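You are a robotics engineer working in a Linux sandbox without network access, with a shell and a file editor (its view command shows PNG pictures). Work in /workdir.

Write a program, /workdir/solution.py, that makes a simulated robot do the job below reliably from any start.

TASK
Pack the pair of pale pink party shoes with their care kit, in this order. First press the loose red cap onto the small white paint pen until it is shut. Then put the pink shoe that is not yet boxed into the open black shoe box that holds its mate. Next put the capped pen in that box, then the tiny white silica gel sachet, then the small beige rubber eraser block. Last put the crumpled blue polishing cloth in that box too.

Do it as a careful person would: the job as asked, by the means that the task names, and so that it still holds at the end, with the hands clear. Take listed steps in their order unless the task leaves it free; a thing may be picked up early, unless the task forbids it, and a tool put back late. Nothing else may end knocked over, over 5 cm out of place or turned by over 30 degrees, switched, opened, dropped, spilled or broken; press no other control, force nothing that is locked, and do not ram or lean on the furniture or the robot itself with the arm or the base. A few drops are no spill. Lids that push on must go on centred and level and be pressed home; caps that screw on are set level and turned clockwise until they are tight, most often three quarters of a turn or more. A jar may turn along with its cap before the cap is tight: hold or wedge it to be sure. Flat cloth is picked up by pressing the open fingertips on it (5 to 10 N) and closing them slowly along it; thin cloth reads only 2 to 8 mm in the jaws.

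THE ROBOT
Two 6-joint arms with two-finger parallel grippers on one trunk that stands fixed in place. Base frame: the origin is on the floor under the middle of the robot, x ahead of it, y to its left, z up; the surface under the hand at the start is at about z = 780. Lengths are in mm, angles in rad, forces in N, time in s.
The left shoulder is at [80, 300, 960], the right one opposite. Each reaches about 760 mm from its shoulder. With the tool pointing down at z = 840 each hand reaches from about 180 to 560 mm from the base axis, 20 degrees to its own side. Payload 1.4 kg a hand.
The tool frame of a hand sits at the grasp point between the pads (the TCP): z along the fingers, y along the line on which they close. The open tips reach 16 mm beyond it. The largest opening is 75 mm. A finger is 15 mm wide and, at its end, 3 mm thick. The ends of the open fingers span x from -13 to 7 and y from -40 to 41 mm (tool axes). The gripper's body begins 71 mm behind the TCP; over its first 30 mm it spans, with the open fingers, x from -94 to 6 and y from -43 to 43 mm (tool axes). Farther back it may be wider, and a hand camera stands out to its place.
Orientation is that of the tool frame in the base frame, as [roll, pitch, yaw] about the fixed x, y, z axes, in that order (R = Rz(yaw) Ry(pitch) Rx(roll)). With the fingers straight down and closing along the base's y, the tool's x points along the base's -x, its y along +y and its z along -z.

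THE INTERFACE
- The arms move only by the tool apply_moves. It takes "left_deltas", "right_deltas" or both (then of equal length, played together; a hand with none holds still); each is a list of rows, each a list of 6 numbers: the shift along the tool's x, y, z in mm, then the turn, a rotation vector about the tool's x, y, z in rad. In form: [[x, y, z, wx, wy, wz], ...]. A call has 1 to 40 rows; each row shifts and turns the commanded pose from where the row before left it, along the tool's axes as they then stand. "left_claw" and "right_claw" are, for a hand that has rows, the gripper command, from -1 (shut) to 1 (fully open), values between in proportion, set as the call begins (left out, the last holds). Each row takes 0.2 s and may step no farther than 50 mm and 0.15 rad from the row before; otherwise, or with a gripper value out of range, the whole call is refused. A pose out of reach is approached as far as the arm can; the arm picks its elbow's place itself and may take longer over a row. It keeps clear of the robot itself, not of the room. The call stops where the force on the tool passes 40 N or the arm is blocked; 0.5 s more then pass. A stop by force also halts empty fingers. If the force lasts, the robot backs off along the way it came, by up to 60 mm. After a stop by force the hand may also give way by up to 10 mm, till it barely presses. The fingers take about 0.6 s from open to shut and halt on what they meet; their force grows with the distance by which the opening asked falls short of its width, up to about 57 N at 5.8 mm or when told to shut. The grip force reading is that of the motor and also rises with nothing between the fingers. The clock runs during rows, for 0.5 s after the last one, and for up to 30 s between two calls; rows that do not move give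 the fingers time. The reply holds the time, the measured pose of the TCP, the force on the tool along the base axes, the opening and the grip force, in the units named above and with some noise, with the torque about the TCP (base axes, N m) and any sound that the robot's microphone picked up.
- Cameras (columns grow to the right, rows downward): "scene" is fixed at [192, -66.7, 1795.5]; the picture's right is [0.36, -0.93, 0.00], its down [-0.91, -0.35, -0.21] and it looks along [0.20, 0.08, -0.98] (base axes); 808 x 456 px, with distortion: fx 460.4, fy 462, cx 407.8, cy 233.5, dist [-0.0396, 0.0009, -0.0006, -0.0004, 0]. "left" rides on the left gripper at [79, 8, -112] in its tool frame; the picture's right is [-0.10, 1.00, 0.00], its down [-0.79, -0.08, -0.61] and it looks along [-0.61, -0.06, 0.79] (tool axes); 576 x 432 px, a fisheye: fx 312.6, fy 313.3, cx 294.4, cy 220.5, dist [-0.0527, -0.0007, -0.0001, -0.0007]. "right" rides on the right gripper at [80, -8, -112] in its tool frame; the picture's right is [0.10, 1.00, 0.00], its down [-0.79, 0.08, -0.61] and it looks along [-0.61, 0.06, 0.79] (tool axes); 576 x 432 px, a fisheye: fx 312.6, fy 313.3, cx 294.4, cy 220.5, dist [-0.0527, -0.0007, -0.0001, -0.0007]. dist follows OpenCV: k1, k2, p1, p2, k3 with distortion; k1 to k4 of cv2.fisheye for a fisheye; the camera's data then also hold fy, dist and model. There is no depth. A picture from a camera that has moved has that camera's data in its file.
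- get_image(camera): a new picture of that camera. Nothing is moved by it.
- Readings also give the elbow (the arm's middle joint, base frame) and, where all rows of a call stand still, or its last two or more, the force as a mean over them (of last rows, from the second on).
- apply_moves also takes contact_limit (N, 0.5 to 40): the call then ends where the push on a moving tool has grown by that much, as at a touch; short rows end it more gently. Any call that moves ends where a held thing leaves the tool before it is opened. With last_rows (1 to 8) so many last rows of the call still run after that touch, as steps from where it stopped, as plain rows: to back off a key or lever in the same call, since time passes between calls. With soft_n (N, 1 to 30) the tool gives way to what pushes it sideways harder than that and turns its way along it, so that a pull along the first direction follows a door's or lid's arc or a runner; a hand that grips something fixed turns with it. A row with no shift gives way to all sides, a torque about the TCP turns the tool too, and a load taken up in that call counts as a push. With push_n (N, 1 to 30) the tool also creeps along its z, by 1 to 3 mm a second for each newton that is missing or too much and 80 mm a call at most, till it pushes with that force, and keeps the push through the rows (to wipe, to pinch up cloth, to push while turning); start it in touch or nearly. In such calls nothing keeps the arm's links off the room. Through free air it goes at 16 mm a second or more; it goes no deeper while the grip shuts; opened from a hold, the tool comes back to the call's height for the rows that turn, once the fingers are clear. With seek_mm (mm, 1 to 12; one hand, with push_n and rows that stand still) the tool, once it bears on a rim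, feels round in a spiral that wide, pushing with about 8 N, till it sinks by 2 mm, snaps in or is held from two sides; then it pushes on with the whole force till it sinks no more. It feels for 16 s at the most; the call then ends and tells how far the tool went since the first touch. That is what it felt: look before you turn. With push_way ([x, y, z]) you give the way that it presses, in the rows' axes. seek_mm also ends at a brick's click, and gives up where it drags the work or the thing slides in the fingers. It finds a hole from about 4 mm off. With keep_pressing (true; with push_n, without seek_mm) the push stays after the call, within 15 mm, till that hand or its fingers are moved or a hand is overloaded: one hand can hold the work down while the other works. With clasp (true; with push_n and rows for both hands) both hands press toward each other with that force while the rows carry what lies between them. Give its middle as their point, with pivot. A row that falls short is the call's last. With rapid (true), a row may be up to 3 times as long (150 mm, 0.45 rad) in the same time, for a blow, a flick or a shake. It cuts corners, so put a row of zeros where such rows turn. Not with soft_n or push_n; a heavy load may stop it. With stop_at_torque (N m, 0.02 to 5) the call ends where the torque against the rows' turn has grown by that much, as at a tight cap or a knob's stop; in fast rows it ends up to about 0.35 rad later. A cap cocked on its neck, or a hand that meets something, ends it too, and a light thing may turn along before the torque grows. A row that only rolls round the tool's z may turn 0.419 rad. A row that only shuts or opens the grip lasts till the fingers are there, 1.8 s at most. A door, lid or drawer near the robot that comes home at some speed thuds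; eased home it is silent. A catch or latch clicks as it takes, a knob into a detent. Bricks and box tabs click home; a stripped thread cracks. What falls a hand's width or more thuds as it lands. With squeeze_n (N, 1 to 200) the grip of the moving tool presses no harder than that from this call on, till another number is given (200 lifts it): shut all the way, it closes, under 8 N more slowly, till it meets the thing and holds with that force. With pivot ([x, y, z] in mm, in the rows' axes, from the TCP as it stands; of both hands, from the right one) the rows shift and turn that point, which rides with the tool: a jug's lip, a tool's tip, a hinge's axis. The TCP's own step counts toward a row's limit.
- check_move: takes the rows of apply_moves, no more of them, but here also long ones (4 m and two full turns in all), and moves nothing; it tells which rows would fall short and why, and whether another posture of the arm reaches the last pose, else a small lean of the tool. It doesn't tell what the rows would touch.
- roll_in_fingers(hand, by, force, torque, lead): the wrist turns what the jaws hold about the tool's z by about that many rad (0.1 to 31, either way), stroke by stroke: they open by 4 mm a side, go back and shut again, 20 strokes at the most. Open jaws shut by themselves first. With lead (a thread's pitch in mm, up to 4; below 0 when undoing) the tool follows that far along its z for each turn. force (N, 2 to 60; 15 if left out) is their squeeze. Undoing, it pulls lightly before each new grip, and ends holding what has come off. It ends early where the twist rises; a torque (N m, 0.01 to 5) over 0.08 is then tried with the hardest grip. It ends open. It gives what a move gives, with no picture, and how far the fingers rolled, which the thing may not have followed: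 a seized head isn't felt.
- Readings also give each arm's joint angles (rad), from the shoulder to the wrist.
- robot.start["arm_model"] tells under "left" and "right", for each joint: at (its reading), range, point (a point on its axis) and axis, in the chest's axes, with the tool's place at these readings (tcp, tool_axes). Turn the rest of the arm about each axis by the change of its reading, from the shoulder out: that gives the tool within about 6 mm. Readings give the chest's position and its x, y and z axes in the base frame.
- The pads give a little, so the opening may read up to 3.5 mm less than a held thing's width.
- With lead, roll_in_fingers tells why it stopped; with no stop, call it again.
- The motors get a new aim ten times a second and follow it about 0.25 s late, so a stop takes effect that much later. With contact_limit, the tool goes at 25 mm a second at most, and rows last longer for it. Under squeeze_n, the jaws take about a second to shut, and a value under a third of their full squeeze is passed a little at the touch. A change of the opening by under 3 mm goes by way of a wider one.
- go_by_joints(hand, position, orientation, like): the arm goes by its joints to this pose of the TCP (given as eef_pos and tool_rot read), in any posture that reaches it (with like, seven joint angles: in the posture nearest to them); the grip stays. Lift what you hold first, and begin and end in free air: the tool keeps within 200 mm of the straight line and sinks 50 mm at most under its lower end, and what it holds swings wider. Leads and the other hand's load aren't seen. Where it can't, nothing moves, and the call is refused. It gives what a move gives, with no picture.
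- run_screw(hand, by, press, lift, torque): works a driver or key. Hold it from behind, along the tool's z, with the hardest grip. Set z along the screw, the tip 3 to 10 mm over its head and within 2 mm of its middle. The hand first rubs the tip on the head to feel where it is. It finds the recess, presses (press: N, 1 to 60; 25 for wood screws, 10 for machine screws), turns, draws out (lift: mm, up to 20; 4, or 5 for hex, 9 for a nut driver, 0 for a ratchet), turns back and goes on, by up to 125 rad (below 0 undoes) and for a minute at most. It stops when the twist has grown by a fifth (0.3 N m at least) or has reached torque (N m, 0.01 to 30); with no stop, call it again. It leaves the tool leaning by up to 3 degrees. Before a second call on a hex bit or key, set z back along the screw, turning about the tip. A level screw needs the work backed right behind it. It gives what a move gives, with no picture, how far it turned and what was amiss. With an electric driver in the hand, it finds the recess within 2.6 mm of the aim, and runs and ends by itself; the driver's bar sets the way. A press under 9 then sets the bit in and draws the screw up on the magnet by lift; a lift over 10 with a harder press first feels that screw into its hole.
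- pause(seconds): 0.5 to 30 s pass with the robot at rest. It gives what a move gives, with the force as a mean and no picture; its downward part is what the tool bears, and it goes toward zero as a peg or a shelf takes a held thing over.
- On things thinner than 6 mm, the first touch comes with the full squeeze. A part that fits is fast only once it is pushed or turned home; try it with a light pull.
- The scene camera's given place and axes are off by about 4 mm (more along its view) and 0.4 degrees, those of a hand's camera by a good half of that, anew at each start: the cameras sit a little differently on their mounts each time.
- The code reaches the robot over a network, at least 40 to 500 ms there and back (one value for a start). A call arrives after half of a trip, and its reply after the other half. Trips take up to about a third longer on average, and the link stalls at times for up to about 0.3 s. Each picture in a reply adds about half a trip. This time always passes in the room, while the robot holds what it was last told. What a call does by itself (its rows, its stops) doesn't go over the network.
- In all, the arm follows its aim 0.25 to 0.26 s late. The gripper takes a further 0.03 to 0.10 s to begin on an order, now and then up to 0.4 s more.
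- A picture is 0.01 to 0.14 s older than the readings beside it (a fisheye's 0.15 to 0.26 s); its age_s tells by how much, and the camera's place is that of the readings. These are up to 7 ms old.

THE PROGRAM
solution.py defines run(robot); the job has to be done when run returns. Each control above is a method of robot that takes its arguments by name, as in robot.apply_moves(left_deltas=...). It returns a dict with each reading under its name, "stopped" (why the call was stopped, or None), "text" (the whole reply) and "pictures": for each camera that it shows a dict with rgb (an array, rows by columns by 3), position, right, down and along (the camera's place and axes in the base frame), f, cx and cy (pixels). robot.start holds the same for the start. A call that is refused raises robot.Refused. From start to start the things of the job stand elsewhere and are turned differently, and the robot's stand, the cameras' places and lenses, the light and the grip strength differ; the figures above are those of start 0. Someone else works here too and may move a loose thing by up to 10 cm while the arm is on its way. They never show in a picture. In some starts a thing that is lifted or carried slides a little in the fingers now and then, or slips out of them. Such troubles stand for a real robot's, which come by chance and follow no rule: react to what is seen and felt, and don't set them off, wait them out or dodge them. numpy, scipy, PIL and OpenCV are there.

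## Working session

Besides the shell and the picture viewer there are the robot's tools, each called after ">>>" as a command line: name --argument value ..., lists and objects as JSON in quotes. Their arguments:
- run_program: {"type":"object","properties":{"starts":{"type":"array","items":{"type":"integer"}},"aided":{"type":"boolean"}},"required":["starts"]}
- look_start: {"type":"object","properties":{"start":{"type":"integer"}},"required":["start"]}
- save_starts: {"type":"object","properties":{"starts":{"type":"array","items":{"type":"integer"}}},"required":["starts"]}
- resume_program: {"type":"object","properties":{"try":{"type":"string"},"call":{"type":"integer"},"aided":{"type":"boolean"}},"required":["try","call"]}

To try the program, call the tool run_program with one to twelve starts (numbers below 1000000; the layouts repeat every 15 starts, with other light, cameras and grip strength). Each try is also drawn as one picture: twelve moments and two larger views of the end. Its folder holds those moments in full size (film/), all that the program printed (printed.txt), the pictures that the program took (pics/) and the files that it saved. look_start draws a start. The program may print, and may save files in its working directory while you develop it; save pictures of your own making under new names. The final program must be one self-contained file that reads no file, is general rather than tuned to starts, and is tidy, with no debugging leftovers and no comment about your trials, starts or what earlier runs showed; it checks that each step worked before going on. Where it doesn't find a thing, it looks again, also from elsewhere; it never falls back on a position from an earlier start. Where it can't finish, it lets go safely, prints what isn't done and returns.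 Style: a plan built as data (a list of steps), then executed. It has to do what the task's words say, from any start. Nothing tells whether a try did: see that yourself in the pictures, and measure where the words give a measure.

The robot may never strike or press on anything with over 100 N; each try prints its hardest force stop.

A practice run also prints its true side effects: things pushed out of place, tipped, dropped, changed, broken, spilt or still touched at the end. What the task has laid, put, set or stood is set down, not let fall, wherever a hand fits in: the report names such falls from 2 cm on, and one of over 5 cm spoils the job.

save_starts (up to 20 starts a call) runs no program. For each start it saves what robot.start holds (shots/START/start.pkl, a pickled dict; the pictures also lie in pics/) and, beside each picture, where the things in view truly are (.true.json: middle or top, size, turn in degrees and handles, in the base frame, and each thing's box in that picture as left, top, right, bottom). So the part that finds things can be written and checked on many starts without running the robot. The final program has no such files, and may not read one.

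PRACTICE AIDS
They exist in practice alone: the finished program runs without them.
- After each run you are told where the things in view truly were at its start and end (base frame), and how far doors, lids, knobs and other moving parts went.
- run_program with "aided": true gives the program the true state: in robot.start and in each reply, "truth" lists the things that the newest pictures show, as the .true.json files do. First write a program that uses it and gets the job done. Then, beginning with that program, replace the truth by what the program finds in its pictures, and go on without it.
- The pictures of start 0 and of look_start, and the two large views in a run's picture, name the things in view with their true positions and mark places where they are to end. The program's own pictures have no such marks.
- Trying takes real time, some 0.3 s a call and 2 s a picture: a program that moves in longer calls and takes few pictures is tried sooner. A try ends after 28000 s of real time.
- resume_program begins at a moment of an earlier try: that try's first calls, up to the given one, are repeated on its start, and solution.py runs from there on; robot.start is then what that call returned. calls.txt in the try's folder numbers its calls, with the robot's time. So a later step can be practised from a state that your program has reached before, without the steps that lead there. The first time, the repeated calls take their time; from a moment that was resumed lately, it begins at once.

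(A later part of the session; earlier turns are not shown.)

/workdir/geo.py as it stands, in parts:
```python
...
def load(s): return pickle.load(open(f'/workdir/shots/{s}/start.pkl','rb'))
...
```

```bash
cd /workdir; cat t2.py; cat t4.py; cat dbg.py; cat solution.py; cat geo.py
```

```text
from dbg import *; from geo import load; import glob,copy
from scipy.optimize import least_squares
def moved(v,ch,q,par):
    p0,R0=ch.pose(q); p1,R1=ch.pose(q+np.r_[0,0,0,par[3:]]); Q=R1@R0.T
    w=copy.copy(v); w.position=p1+par[:3]+Q@(v.position-p0); w.axes=v.axes@Q.T; return w
H=BOX_INNER+BOX_WALL
E=[];N=[]
for ax,sg in product((0,1),(1,-1)):
    for t in np.arange(-H[1-ax]+8,H[1-ax]-7,8):
        e=np.array([0,0,84.]); e[ax]=sg*H[ax]; e[1-ax]=t; n=np.zeros(3); n[ax]=sg; E.append(e); N.append(n)
E=np.array(E);N=np.array(N)
def fit(v,ch,q,box,par):
    v.grey
    P=box.to_base(E); n=N@yawed(box.yaw).T
    for reach in(30,20,10,6,6):
        w=moved(v,ch,q,par); t=np.arange(-reach-6,reach+6.1,.5); S=P[:,None]+t[None,:,None]*n[:,None]
        g=w.sample(v.grey,S); ok=w.sample(v.clear,S)
        k=np.r_[np.ones(12),0,-np.ones(12)][None]/12
        step=(cv2.filter2D(g,-1,k)-3*cv2.blur(1-ok,(25,1)))[:,12:-12]-.003*abs(t[12:-12])
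        j=step.argmax(1); good=step.max(1)>.45
        uv=w.pixels(P+t[12:-12][j][:,None]*n)[good]; d=w.pixels(P+(t[12:-12][j][:,None])*n+np.cross(n,UP))[good]-uv; nn=d[:,::-1]*[1,-1]; nn/=np.linalg.norm(nn,axis=1)[:,None]
        f=lambda x:np.r_[((moved(v,ch,q,x).pixels(P[good])-uv)*nn).sum(1),x/[15,15,6,.05,.05,.05]]
        r=least_squares(f,par,loss='cauchy',f_scale=reach/6,x_scale=[1,1,1,.005,.005,.005]); par=r.x
    e=r.fun[:-6]; cov=np.linalg.inv(r.jac.T@r.jac)
    return par,(abs(e)<1.5).sum(),np.sqrt(np.diag(cov)),uv,e
ims=[]
for s,box,fs in((0,Pose(411,-7,np.radians(-2)),['012_start0/pics/*right','013_start0/pics/04[3]_right']),(1,Pose(411,-57,np.radians(-2)),['011_start1/pics/*right','013_start1/pics/0[02][61]_right','00[67]_start1/pics/00*left'])):
    st=load(s)
    for f in sum([sorted(glob.glob('runs/'+x+'.png')) for x in fs],[]):
        f=f[:-4]; side=f.split('_')[-1]; ch=Chain(st,side); v=hview(f); q=ch.solve(v.tcp,v.R)
        if q is None: continue
        par,n,sd,uv,e=fit(v,ch,q,box,np.zeros(6))
        p1,R1=ch.pose(q+np.r_[0,0,0,par[3:]])
        if n>25:
            print(f[5:],v.tcp.round(),'n',n,'t',par[:3].round(1),'dq',np.degrees(par[3:]).round(1),'| tcp err',(p1+par[:3]-ch.pose(q)[0]).round(1),'rot',np.degrees(turn_vector(R1@ch.pose(q)[1].T)).round(1),'sd',(sd*[1,1,1,57,57,57]).round(1))
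            im=show(moved(v,ch,q,par),txt=f[5:]); w=moved(v,ch,q,par)
            for x,y in w.pixels(box.to_base(E)): cv2.circle(im,(int(x),int(y)),1,(0,255,0),-1)
            for (x,y),ee in zip(uv,e): cv2.circle(im,(int(x),int(y)),2,(0,0,255) if abs(ee)>1.5 else (255,0,0),1)
            ims.append(im)
mont(ims[:9],3,1)
from dbg import *; from geo import load
from scipy.spatial import cKDTree
st=load(1); CL,CR=Chain(st,'left'),Chain(st,'right')
HP=hand_points(12); rng=np.random.default_rng(0); out=[]
def frames(az,el,sl,sr,th=25):
    a=yawed(np.radians(az))@turn([0,-np.radians(el),0])@[1,0,0]
    fr=lambda sp: turn(a*np.radians(sp))@unit(np.cross(a,UP))
    y=fr(sl); RL=np.c_[a,y,np.cross(a,y)]; y=fr(sr); RR=np.c_[np.cross(y,-a),y,-a]@turn([0,np.radians(-th),0])
    return a,RL,RR
def ev(x,say=False):
    M=x[:3]; a,RL,RR=frames(*x[3:]); pl=M-45*a-10*RL[:,2]; pr=M+28*a-3*RR[:,0]
    PL=HP@RL.T+pl; PR=HP@RR.T+pr; P=np.vstack([PL,PR])
    floor=np.where(P[:,1]>370,985,np.where(P[:,1]<100,925,830)); cl=(P[:,2]-floor).min()
    if cl<0 and not say: return cl-100
    hh=cKDTree(PL[56:]).query(PR[56:]-20*a)[0].min()
    m=min(CL.margin(pl,RL),CR.margin(pr,RR),CR.margin(pr+70*a,RR))
    hits=[]
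    for c in(pl+RL@CAM['left'],pr+RR@CAM['right']):
        d=unit(M-c); hits.append(M+d*(M[2]-780)/max(-d[2],.05))
    hits=np.array(hits); bad=np.maximum(abs(hits[:,:2]-[440,200])-[130,150],0).sum()
    ang=abs(x[5]-x[6])
    s=-bad/40+min(m,.35)*20+min(hh,60)/15-abs(ang-90)/15-max(M[2]-900,0)/40
    if say: print(x.round(),'score %.1f m %.2f hh %.0f cl %.0f'%(s,m,hh,cl),hits[:,:2].round().tolist())
    return s
for x0 in([410,170,950,245,36,30,-65],[336,159,966,274,47,-1,-102],[424,200,900,253,40,28,-85],[350,150,940,270,40,0,-90]):
    x=np.array(x0,float); s=ev(x,True)
    for i in range(500):
        y=x+rng.normal(size=7)*[15,15,10,6,4,6,6]*(1 if i<300 else .4); t=ev(y)
        if t>s: x,s=y,t
    ev(x,True)
from lib import *; from geo import loadpic; from mont import mont
np.set_printoptions(precision=2,suppress=True,linewidth=200)
CAM={'left':np.array([79,8,-112.]),'right':np.array([80,-8,-112.])}
AX={'left':np.array([[-.1,1,0],[-.79,-.08,-.61],[-.61,-.06,.79]]),'right':np.array([[.1,1,0],[-.79,.08,-.61],[-.61,.06,.79]])}
def handpose(c,side):
    A=np.array([c['right'],c['down'],c['along']]); R=Rotation.from_matrix(A.T@AX[side]).as_matrix(); return c['position']-R@CAM[side],R
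def hview(path,w=75):
    c=loadpic(path)
    if path.endswith('scene'): return View(c)
    p,R=handpose(c,path.split('_')[-1]); v=View(c,[P@R.T+p for P in hand_parts(w)]); v.tcp,v.R=p,R; return v
def show(v,shape=None,pose=None,bg=None,txt=''):
    im=np.clip(v.rgb[...,::-1]*(.55+.45*v.clear[...,None])*1.15,0,255).astype(np.uint8) if bg is None else cv2.cvtColor((bg*255).astype(np.uint8),cv2.COLOR_GRAY2BGR)
    im=np.ascontiguousarray(im)
    if pose is not None:
        for c,w,P in shape.parts:
            for x,y in v.pixels(pose.to_base(P)):
                if 0<=x<im.shape[1]-1 and 0<=y<im.shape[0]-1: im[int(y+.5),int(x+.5)]=(0,255,0) if w>0 else (0,0,255)
        txt+=' %.2f (%.0f,%.0f) %.0f'%(pose.score,pose.x,pose.y,np.degrees(pose.yaw))
    cv2.putText(im,txt,(4,im.shape[0]-8),0,.55,(0,255,255),2); return im
import sys; sys.path.insert(0,'/workdir')
from dev import *; from vis import *
def run(robot):
    L=Arm(robot,'left'); R=Arm(robot,'right')
    T={t['name']:t for t in robot.start['truth']}
    s=T['right party shoe']; b=np.array(T['open shoe box']['top']); an=s['yaw']+90
    fwd=np.cos(np.radians(an))>0; o=np.r_[s['centre'][:2],780.]; G=np.array([-72,3,60.])
    def hand(an): return Rz(an if fwd else an+180)@Ry(-5 if fwd else -28)@DOWN
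    g=o+Rz(an)@G; M=hand(an)
    R.move([400,-300,950],DOWN); R.swing(np.r_[g[:2],950],M)
    def show(tag):
        c,T=pic(robot,'right'); R.say(tag); print('   ',[(k,T[k]['centre'],T[k].get('yaw'),T[k].get('tilt'),T[k].get('now')) for k in('right party shoe','left party shoe','pink right shoe ankle chain','tissue paper') if k in T])
    R.move(g+[0,0,70]); R.jitter(J6); show('hover')
    R.move(g,step=10); R.jitter(np.array(J6)*.6); show('at')
    R.grip(0,6); show('shut')
    R.move(g+[0,0,45],step=10); show('lift')
    an2=-2 if fwd else 178; g2=np.r_[b[:2],783]+Rz(-2)@[8 if fwd else 0,42,0]+Rz(an2)@G; M2=hand(an2)
    R.move(g+[0,0,125]); print(R.chain.ik(g2+[0,0,100],M2,R.q))
    R.move(g2+[0,-50,125],M2); R.move(g2+[0,0,100]); R.jitter(J6); show('over')
    for h in(60,35,15,0,-8):
        R.move(g2+[0,0,h],step=8); show('down %d'%h)
    R.grip(R.w+9,5); show('open')
    R.move(R.cp+[0,0,40],step=8); R.move(R.cp+[0,-30,60]); show('out')
    R.swing(np.array([400,-80,945.]),Rz(20)@Ry(-10)@DOWN,claw=1); show('look'); R.swing(np.array([400,-300,950.]),DOWN); pic(robot,'scene')
import numpy as np, cv2, pickle, json
def project(cam,P):
    P=np.asarray(P,float).reshape(-1,3)
    R=np.array([cam['right'],cam['down'],cam['along']],float)
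    q=(P-np.array(cam['position']))@R.T
    d=cam['dist']
    x=q[:,0]/q[:,2]; y=q[:,1]/q[:,2]
    if cam['model']=='fisheye':
        r=np.hypot(q[:,0],q[:,1]); th=np.arctan2(r,q[:,2])
        thd=th*(1+d[0]*th**2+d[1]*th**4+d[2]*th**6+d[3]*th**8)
        s=thd/np.maximum(r,1e-9); xd=q[:,0]*s; yd=q[:,1]*s
    else:
        r2=x*x+y*y; k=1+d[0]*r2+d[1]*r2**2+d[4]*r2**3
        xd=x*k+2*d[2]*x*y+d[3]*(r2+2*x*x); yd=y*k+d[2]*(r2+2*y*y)+2*d[3]*x*y
    return np.stack([cam['f']*xd+cam['cx'],cam['fy']*yd+cam['cy']],1)
def ortho(cam,x0,x1,y0,y1,z,res=1.0):
    xs=np.arange(x1,x0,-res); ys=np.arange(y1,y0,-res)
    X,Y=np.meshgrid(xs,ys,indexing='ij')
    uv=project(cam,np.stack([X,Y,np.full_like(X,z)],-1)).reshape(X.shape+(2,)).astype(np.float32)
    return cv2.remap(cam['rgb'],uv[...,0],uv[...,1],cv2.INTER_CUBIC)
def load(s): return pickle.load(open(f'/workdir/shots/{s}/start.pkl','rb'))
def truth(s,c='scene'): return {t['name']:t for t in json.load(open(f'/workdir/shots/{s}/pics/000_{c}.true.json'))['things']}
def loadpic(path):
    c=json.load(open(path+'.json')); c['rgb']=cv2.imread(path+'.png')[...,::-1].copy()
    for k in ('position','right','down','along','dist'): c[k]=np.array(c[k],float)
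    return c
def corners(t):
    a=np.radians(t['yaw']); sx,sy,sz=t['size']; c=np.array(t['centre'])
    ex=np.array([np.cos(a),np.sin(a),0]); ey=np.array([-np.sin(a),np.cos(a),0])
    return np.array([c+i*sx/2*ex+j*sy/2*ey+[0,0,sz/2] for i,j in((1,1),(1,-1),(-1,-1),(-1,1))])
def overlay(cam,T,sc=1.5):
    im=cv2.resize(cam['rgb'][...,::-1].copy(),None,fx=sc,fy=sc,interpolation=cv2.INTER_CUBIC)
    def pl(P,closed=True,col=(0,255,0)):
        P=np.array(P,float)
        if closed: P=np.vstack([P,P[:1]])
        Q=np.vstack([np.linspace(P[i],P[i+1],12) for i in range(len(P)-1)])
        cv2.polylines(im,[(((project(cam,Q)+.5)*sc-.5)*16).astype(np.int32)],False,col,1,cv2.LINE_AA,4)
    for n in('silica gel sachet','crepe eraser'):
        if n in T: pl(corners(T[n]))
    p=np.array(T['paint pen']['centre']); d=np.array([np.cos(.035),np.sin(.035),0])*45.5
    pl([p-d,p+d],False)
    b=T['open shoe box']; pl(corners(dict(centre=[b['top'][0],b['top'][1],822],size=[174,287,84],yaw=-92)))
    return im
```

View /workdir/start0/pics/000_scene.png

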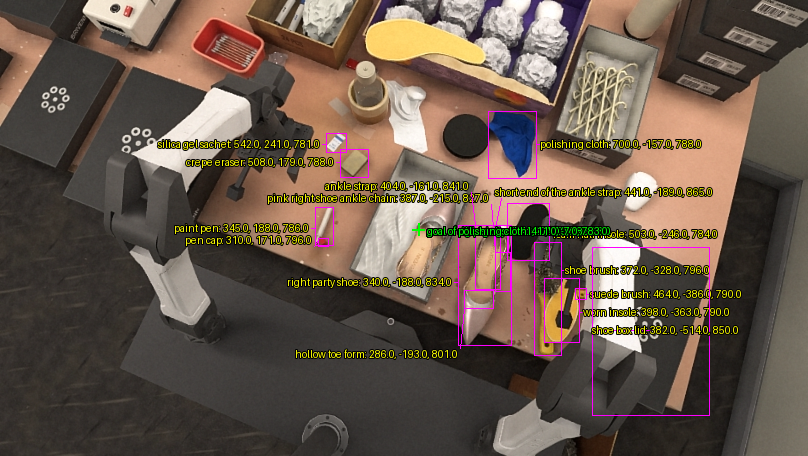

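```bash
cd /workdir; ls runs runs/013_start0 runs/013_start0/pics | head -80; cat shots/1/pics/000_scene.true.json | python3 -c "
import json,sys
d=json.load(sys.stdin)
for t in d['things']: print(t)
print([k for k in d])"; cat t_scene.py; nproc; free -g
```

```text
runs:
002_start1
003_start1
006_start1
007_start1
008_start1
009_start1
010_start1
011_start1
012_start0
013_start0
013_start1

runs/013_start0:
calls.txt
film
film.png
pics
printed.txt
solution.py

runs/013_start0/pics:
000_left.json
000_left.png
000_right.json
000_right.png
000_scene.json
000_scene.png
006_right.json
006_right.png
010_right.json
010_right.png
013_right.json
013_right.png
015_right.json
015_right.png
022_right.json
022_right.png
024_right.json
024_right.png
027_right.json
027_right.png
029_right.json
029_right.png
032_right.json
032_right.png
034_right.json
034_right.png
037_right.json
037_right.png
040_right.json
040_right.png
043_right.json
043_right.png
045_scene.json
045_scene.png
{'name': 'paint pen', 'centre': [345.0, 138.0, 786.0], 'size': [12.0, 12.0, 91.0], 'yaw': -88.0, 'tilt': 90, 'foot_top_z': [779.0, 793.0], 'box': [341, 222, 351, 260]}
{'name': 'right party shoe', 'centre': [365.0, -221.0, 834.0], 'size': [76.0, 247.0, 108.0], 'yaw': -103.0, 'tilt': 0, 'foot_top_z': [780.0, 888.0], 'box': [470, 218, 519, 316]}
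{'name': 'open shoe box', 'top': [411.0, -57.0, 783.0], 'size': [166.0, 279.0], 'yaw': -92.0}
{'name': 'silica gel sachet', 'centre': [495.0, 233.0, 781.0], 'size': [23.0, 46.0, 3.0], 'yaw': -103.0, 'tilt': 0, 'foot_top_z': [780.0, 783.0], 'box': [314, 164, 330, 183]}
{'name': 'crepe eraser', 'centre': [462.0, 158.0, 788.0], 'size': [56.0, 40.0, 16.0], 'yaw': -18.0, 'tilt': 0, 'foot_top_z': [780.0, 796.0], 'box': [336, 178, 361, 206]}
{'name': 'polishing cloth', 'centre': [700.0, -207.0, 788.0], 'corners': [[763.0, -201.0, 799.0], [702.0, -128.0, 803.0], [617.0, -239.0, 781.0], [664.0, -252.0, 791.0]], 'top_z': 810.0, 'own_corners': [[702.0, -128.0, 803.0], [617.0, -239.0, 781.0], [664.0, -252.0, 791.0], [763.0, -201.0, 799.0]], 'lies_open': 0.94, 'box': [485, 106, 530, 167]}
{'name': 'shoe brush', 'centre': [372.0, -378.0, 796.0], 'size': [239.0, 42.0, 33.0], 'yaw': 20.0, 'tilt': 0, 'foot_top_z': [780.0, 813.0], 'box': [547, 256, 576, 329]}
{'name': 'hollow toe form', 'centre': [417.0, -233.0, 801.0], 'size': [67.0, 82.0, 32.0], 'yaw': -103.0, 'tilt': 1, 'foot_top_z': [785.0, 818.0], 'box': [486, 246, 513, 266]}
{'name': 'ankle strap', 'centre': [295.0, -227.0, 841.0], 'corners': [[364.0, -226.0, 798.0], [247.0, -198.0, 890.0], [247.0, -212.0, 883.0], [359.0, -229.0, 799.0]], 'top_z': 891.0, 'box': [484, 266, 501, 316]}
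{'name': 'pink right shoe ankle chain', 'centre': [328.0, -181.0, 827.0], 'moves': 'turns', 'axis': [0.8, -0.17, -0.57], 'pivot': [292.0, -173.0, 859.0], 'now': 0.0, 'shut_open': [-70.0, 70.0], 'box': [473, 259, 483, 291]}
{'name': 'foam half insole', 'centre': [503.0, -296.0, 784.0], 'corners': [[565.0, -286.0, 784.0], [442.0, -267.0, 784.0], [442.0, -316.0, 784.0], [562.0, -327.0, 784.0]], 'top_z': 784.0, 'own_corners': [[454.0, -263.0, 784.0], [434.0, -300.0, 784.0], [555.0, -331.0, 784.0], [569.0, -293.0, 784.0]], 'lies_open': 1.0, 'box': [518, 189, 554, 245]}
{'name': 'worn insole', 'centre': [398.0, -413.0, 790.0], 'corners': [[496.0, -399.0, 789.0], [494.0, -385.0, 786.0], [296.0, -408.0, 793.0], [298.0, -439.0, 790.0]], 'top_z': 795.0, 'own_corners': [[316.0, -395.0, 793.0], [298.0, -439.0, 790.0], [489.0, -403.0, 791.0], [494.0, -385.0, 786.0]], 'lies_open': 1.0, 'box': [565, 263, 578, 316]}
{'name': 'short end of the ankle strap', 'centre': [270.0, -186.0, 866.0], 'corners': [[294.0, -191.0, 839.0], [254.0, -185.0, 892.0], [250.0, -189.0, 890.0], [294.0, -191.0, 839.0]], 'top_z': 892.0, 'box': [476, 291, 482, 312]}
{'name': 'suede brush', 'centre': [464.0, -436.0, 790.0], 'size': [132.0, 40.0, 20.0], 'yaw': 16.0, 'tilt': 0, 'foot_top_z': [780.0, 800.0]}
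{'name': 'pink left shoe ankle chain', 'centre': [355.0, -119.0, 831.0], 'moves': 'turns', 'axis': [0.81, -0.12, -0.57], 'pivot': [319.0, -114.0, 863.0], 'now': 0.0, 'shut_open': [-70.0, 70.0], 'box': [449, 243, 460, 273]}
{'name': 'ankle strap', 'centre': [336.0, -109.0, 847.0], 'corners': [[403.0, -100.0, 801.0], [284.0, -85.0, 894.0], [286.0, -99.0, 887.0], [398.0, -104.0, 803.0]], 'top_z': 895.0, 'box': [434, 238, 454, 286]}
['time_s', 'things']
from lib import *; from geo import load,truth; import time,sys
np.set_printoptions(precision=2,suppress=True,linewidth=200)
res={k:[] for k in 'box shoe mate pen cap lying sachet eraser'.split()}; tm={k:0 for k in res}
for s in range(60):
    v=View(load(s)['pictures']['scene']); T={}
    for k in range(s%15,60,15):
        for cam in('left','right','scene'): T.update(truth(k,cam))
    b=T['open shoe box']['top']
    def ev(k,shape,c,reach,txy,tyaw,per,allowed=None):
        t=time.time(); g=shape.good; shape.good=-9; p=shape.search(v,np.array(c,float),reach,allowed); shape.good=g; tm[k]+=time.time()-t
        e=p.xy-txy[:2]; dy=(np.degrees(p.yaw)-tyaw+per/2)%per-per/2; res[k].append([s,p.score,*e,dy]); return p
    box=ev('box',BOX,[430,-30],160,b,-2,180)
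    inside=lambda P,m=0:(abs(box.from_base(P)[...,:2])<BOX_INNER+m).all(-1)
    out=lambda P:~inside(P,10)
    t=T['right party shoe']; ev('shoe',SHOE,[400,-200],200,t['centre'],t['yaw']+90,360,out)
    ev('mate',SHOE,box.xy,90,[b[0]-8,b[1]-38],-7,360,inside)
    t=T['paint pen']; ev('pen',PEN,[430,180],200,t['centre'],182,360,out)
    ev('cap',STANDING_CAP,[430,180],200,np.array(T['paint pen']['centre'])-[35,17,0],0,1,out); ev('lying',LYING_CAP,[430,180],200,np.array(T['paint pen']['centre'])-[35,17,0],0,1,out)
    t=T['silica gel sachet']; ev('sachet',SACHET,[440,200],200,t['centre'],t['yaw']+90,180,out)
    t=T['crepe eraser']; ev('eraser',ERASER,[440,200],200,t['centre'],t['yaw'],180,out)
B=np.array(res['box'])
for k,r in res.items():
    r=np.array(r); bad=(np.hypot(r[:,2],r[:,3])>20)|(abs(r[:,4])>15); g=r[~bad]; rel=g[:,2:4]-B[~bad][:,2:4]
    print(k,'t %.2f'%(tm[k]/60),'score',np.percentile(g[:,1],[0,5,50,100]),'mean',g[:,2:].mean(0),'sd',g[:,2:].std(0),'rel sd',rel.std(0),'bad',[(int(x[0]),round(x[1],2),int(x[4])) for x in r[bad].tolist()])

print(np.sort(np.array(res['cap'])[:,1]-np.array(res['lying'])[:,1])[:6])
2
               total        used        free      shared  buff/cache   available
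Mem:               3           0           3           0           0           3
Swap:              0           0           0
```

```bash
cd /workdir; python3 mont.py 2 1.3 runs/013_start0/pics/043_right.png runs/013_start1/pics/043_right.png runs/013_start0/pics/022_right.png runs/013_start0/pics/024_right.png; cat mont.py; cat runs/013_start0/printed.txt | cut -c1-330
```

```text
import cv2,numpy as np,sys
def mont(files,cols=2,sc=1.0,out='/workdir/view/a.png'):
    ims=[cv2.imread(f) if isinstance(f,str) else f for f in files]
    h=max(i.shape[0] for i in ims); w=max(i.shape[1] for i in ims)
    ims=[cv2.copyMakeBorder(i,0,h-i.shape[0],0,w-i.shape[1],cv2.BORDER_CONSTANT) for i in ims]
    while len(ims)%cols: ims.append(np.zeros_like(ims[0]))
    m=np.vstack([np.hstack(ims[k:k+cols]) for k in range(0,len(ims),cols)])
    cv2.imwrite(out,cv2.resize(m,None,fx=sc,fy=sc,interpolation=cv2.INTER_CUBIC if sc>1 else cv2.INTER_AREA))
if __name__=='__main__': mont(sys.argv[3:],int(sys.argv[1]),float(sys.argv[2]))
hover right t 8.8 p [ 410.5 -184.6  908.1] err [-1.49  0.11 -1.9 ] rot [-0.06  0.38 -0.11] dq [ 2.  2.  2.  1. -1.  3.] f [-1.4 -0.6 -0.8] w 75.0 0.1
    [('right party shoe', [340.0, -188.0, 834.0], 95.0, 0, None), ('left party shoe', [403.0, -45.0, 838.0], -97.0, 0, None), ('pink right shoe ankle chain', [387.0, -215.0, 827.0], None, None, 0.0)]
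at right t 14.7 p [ 411.6 -184.9  840.2] err [-0.39 -0.19  0.2 ] rot [0.07 0.1  0.06] dq [-2. -1. -0.  2. -2. -0.] f [-1.3 -0.7  0. ] w 75.0 0.1
    [('right party shoe', [340.0, -188.0, 834.0], 95.0, 0, None), ('pink right shoe ankle chain', [387.0, -215.0, 827.0], None, None, 0.0)]
shut right t 22.2 p [ 412.4 -183.1  840.7] err [0.41 1.61 0.7 ] rot [ 0.44 -0.04 -0.09] dq [ 0. -1. -2. -0. -6.  5.] f [1.1 0.3 0.6] w 58.2 57.5
    [('right party shoe', [339.0, -187.0, 837.0], 92.0, 5, None), ('pink right shoe ankle chain', [383.0, -213.0, 835.0], None, None, -57.7)]
lift right t 24.9 p [ 405.2 -186.5  873.5] err [ -6.79  -1.79 -11.5 ] rot [-0.24  1.86 -0.14] dq [-2. 17. 18. -4. -6.  3.] f [-0.2 -0.2 -4.2] w 58.2 57.1
    [('right party shoe', [331.0, -191.0, 871.0], 92.0, 6, None), ('left party shoe', [403.0, -45.0, 838.0], -97.0, 0, None), ('pink right shoe ankle chain', [374.0, -215.0, 869.0], None, None, -67.5)]
[0.71 0.98 0.55 1.25 1.89 0.68]
over right t 33.9 p [482.7  28.9 935.6] err [-1.62 -0.56 -7.4 ] rot [-0.77  0.81  0.12] dq [ -0.  22. -17.  15.   0.  -1.] f [7.  6.8 0.3] w 58.2 57.2
    [('right party shoe', [408.0, 33.0, 928.0], 85.0, 8, None), ('left party shoe', [403.0, -45.0, 838.0], -97.0, 0, None), ('pink right shoe ankle chain', [448.0, 3.0, 927.0], None, None, -70.0), ('tissue paper', [391.0, -3.0, 794.0], None, None, None)]
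down 60 right t 36.6 p [481.7  27.8 889.4] err [ -2.62  -1.66 -13.6 ] rot [-1.42  1.4  -0.05] dq [ -0.  33. -14.  15.   0.   1.] f [6.  5.  0.4] w 58.2 57.0
    [('right party shoe', [407.0, 32.0, 883.0], 85.0, 8, None), ('left party shoe', [403.0, -45.0, 838.0], -97.0, 0, None), ('pink right shoe ankle chain', [447.0, 2.0, 882.0], None, None, -70.0), ('tissue paper', [391.0, -3.0, 793.0], None, None, None)]
down 35 right t 39.1 p [481.   27.4 864.8] err [ -3.32  -2.06 -13.2 ] rot [-1.36  1.45  0.04] dq [ 2. 31. -9. 14.  2.  1.] f [ 7.5  6.9 -0.4] w 58.2 57.0
    [('right party shoe', [406.0, 31.0, 858.0], 85.0, 8, None), ('left party shoe', [403.0, -45.0, 838.0], -97.0, 0, None), ('pink right shoe ankle chain', [446.0, 1.0, 857.0], None, None, -70.0), ('tissue paper', [391.0, -3.0, 792.0], None, None, None)]
down 15 right t 42.1 p [481.7  29.4 851.7] err [-2.62 -0.06 -6.3 ] rot [-0.26  0.74  0.04] dq [ 2.  9.  3. -2. -5.  1.] f [-0.3  0.1 -0.5] w 58.6 57.2
    [('right party shoe', [407.0, 32.0, 847.0], 86.0, 9, None), ('left party shoe', [403.0, -47.0, 838.0], -98.0, 0, None), ('pink right shoe ankle chain', [449.0, 1.0, 841.0], None, None, -37.8), ('tissue paper', [391.0, -5.0, 789.0], None, None, None)]
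down 0 right t 44.4 p [482.3  30.1 850.2] err [-2.02  0.64  7.2 ] rot [-0.01  0.44  0.06] dq [  2.  -3. -23.  35.  -5.   3.] f [6.  6.4 5.6] w 58.6 57.0
    [('right party shoe', [407.0, 32.0, 845.0], 86.0, 9, None), ('left party shoe', [403.0, -47.0, 838.0], -98.0, 0, None), ('pink right shoe ankle chain', [449.0, 1.0, 840.0], None, None, -40.8), ('tissue paper', [391.0, -6.0, 789.0], None, None, None)]
down -8 right t 46.2 p [482.8  30.2 849.5] err [-1.52  0.74 14.5 ] rot [0.19 0.09 0.11] dq [  2. -15. -32.  47.  -3.   1.] f [5.  5.9 6.9] w 58.6 56.4
    [('right party shoe', [408.0, 32.0, 845.0], 87.0, 8, None), ('left party shoe', [404.0, -47.0, 838.0], -98.0, 0, None), ('pink right shoe ankle chain', [449.0, 2.0, 840.0], None, None, -44.9), ('tissue paper', [391.0, -6.0, 789.0], None, None, None)]
open right t 49.8 p [479.6  28.8 850.4] err [-4.72 -0.66 15.4 ] rot [-0.16  0.56  0.21] dq [  4. -20. -27.  59.  -5.   1.] f [-0.9  0.1 -0.6] w 67.5 0.2
    [('right party shoe', [405.0, 27.0, 846.0], 87.0, 5, None), ('left party shoe', [404.0, -47.0, 838.0], -98.0, 0, None), ('pink right shoe ankle chain', [447.0, -5.0, 838.0], None, None, -18.9), ('tissue paper', [391.0, -5.0, 790.0], None, None, None)]
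out right t 54.2 p [483.6   0.8 926.7] err [-0.72  1.34 -8.3 ] rot [-0.67  0.52 -0.06] dq [ 4. 19. -4. -1.  6.  4.] f [-1.1  0.2 -1.8] w 67.5 0.1
    [('right party shoe', [404.0, 25.0, 845.0], 86.0, 4, None), ('left party shoe', [404.0, -47.0, 838.0], -98.0, 0, None), ('pink right shoe ankle chain', [447.0, -8.0, 836.0], None, None, -3.3), ('tissue paper', [391.0, -5.0, 790.0], None, None, None)]
look right t 57.5 p [401.7 -78.1 941.1] err [ 1.7  1.9 -3.9] rot [-0.56  0.13  0.  ] dq [  4.  20. -14.   3.   8.   3.] f [1.4 1.6 0.1] w 74.6 0.1
    [('right party shoe', [404.0, 25.0, 845.0], 86.0, 4, None), ('left party shoe', [404.0, -47.0, 838.0], -98.0, 0, None), ('pink right shoe ankle chain', [447.0, -8.0, 836.0], None, None, -3.3), ('tissue paper', [391.0, -5.0, 790.0], None, None, None)][ WARN:0@0.030] global loadsave.cpp:275 findDecoder imread_('runs/013_start1/pics/043_right.png'): can't open/read file: check file path/integrity
Traceback (most recent call last):
  File "/workdir/mont.py", line 9, in <module>
    if __name__=='__main__': mont(sys.argv[3:],int(sys.argv[1]),float(sys.argv[2]))
                             ~~~~^^^^^^^^^^^^^^^^^^^^^^^^^^^^^^^^^^^^^^^^^^^^^^^^^^
  File "/workdir/mont.py", line 4, in mont
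    h=max(i.shape[0] for i in ims); w=max(i.shape[1] for i in ims)
  File "/workdir/mont.py", line 4, in <genexpr>
    h=max(i.shape[0] for i in ims); w=max(i.shape[1] for i in ims)
          ^^^^^^^
AttributeError: 'NoneType' object has no attribute 'shape'
```

View /workdir/view/a.png

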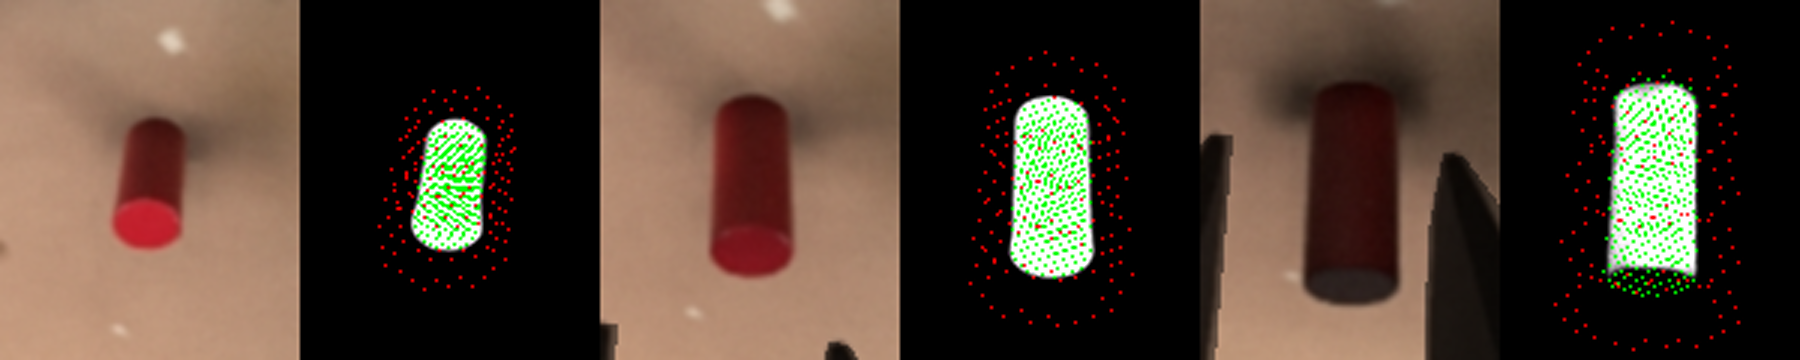

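```bash
cd /workdir; ls runs/013_start1/pics | grep png | tr '\n' ' '; python3 mont.py 2 1.3 runs/013_start0/pics/043_right.png runs/013_start0/pics/040_right.png runs/013_start0/pics/022_right.png runs/013_start1/pics/021_right.png
```

```text
000_left.png 000_right.png 000_scene.png 006_right.png 010_right.png 012_right.png 014_right.png 021_right.png 023_right.png 025_right.png 027_right.png 030_right.png 032_right.png 034_right.png 038_right.png 040_right.png 043_scene.png 
```

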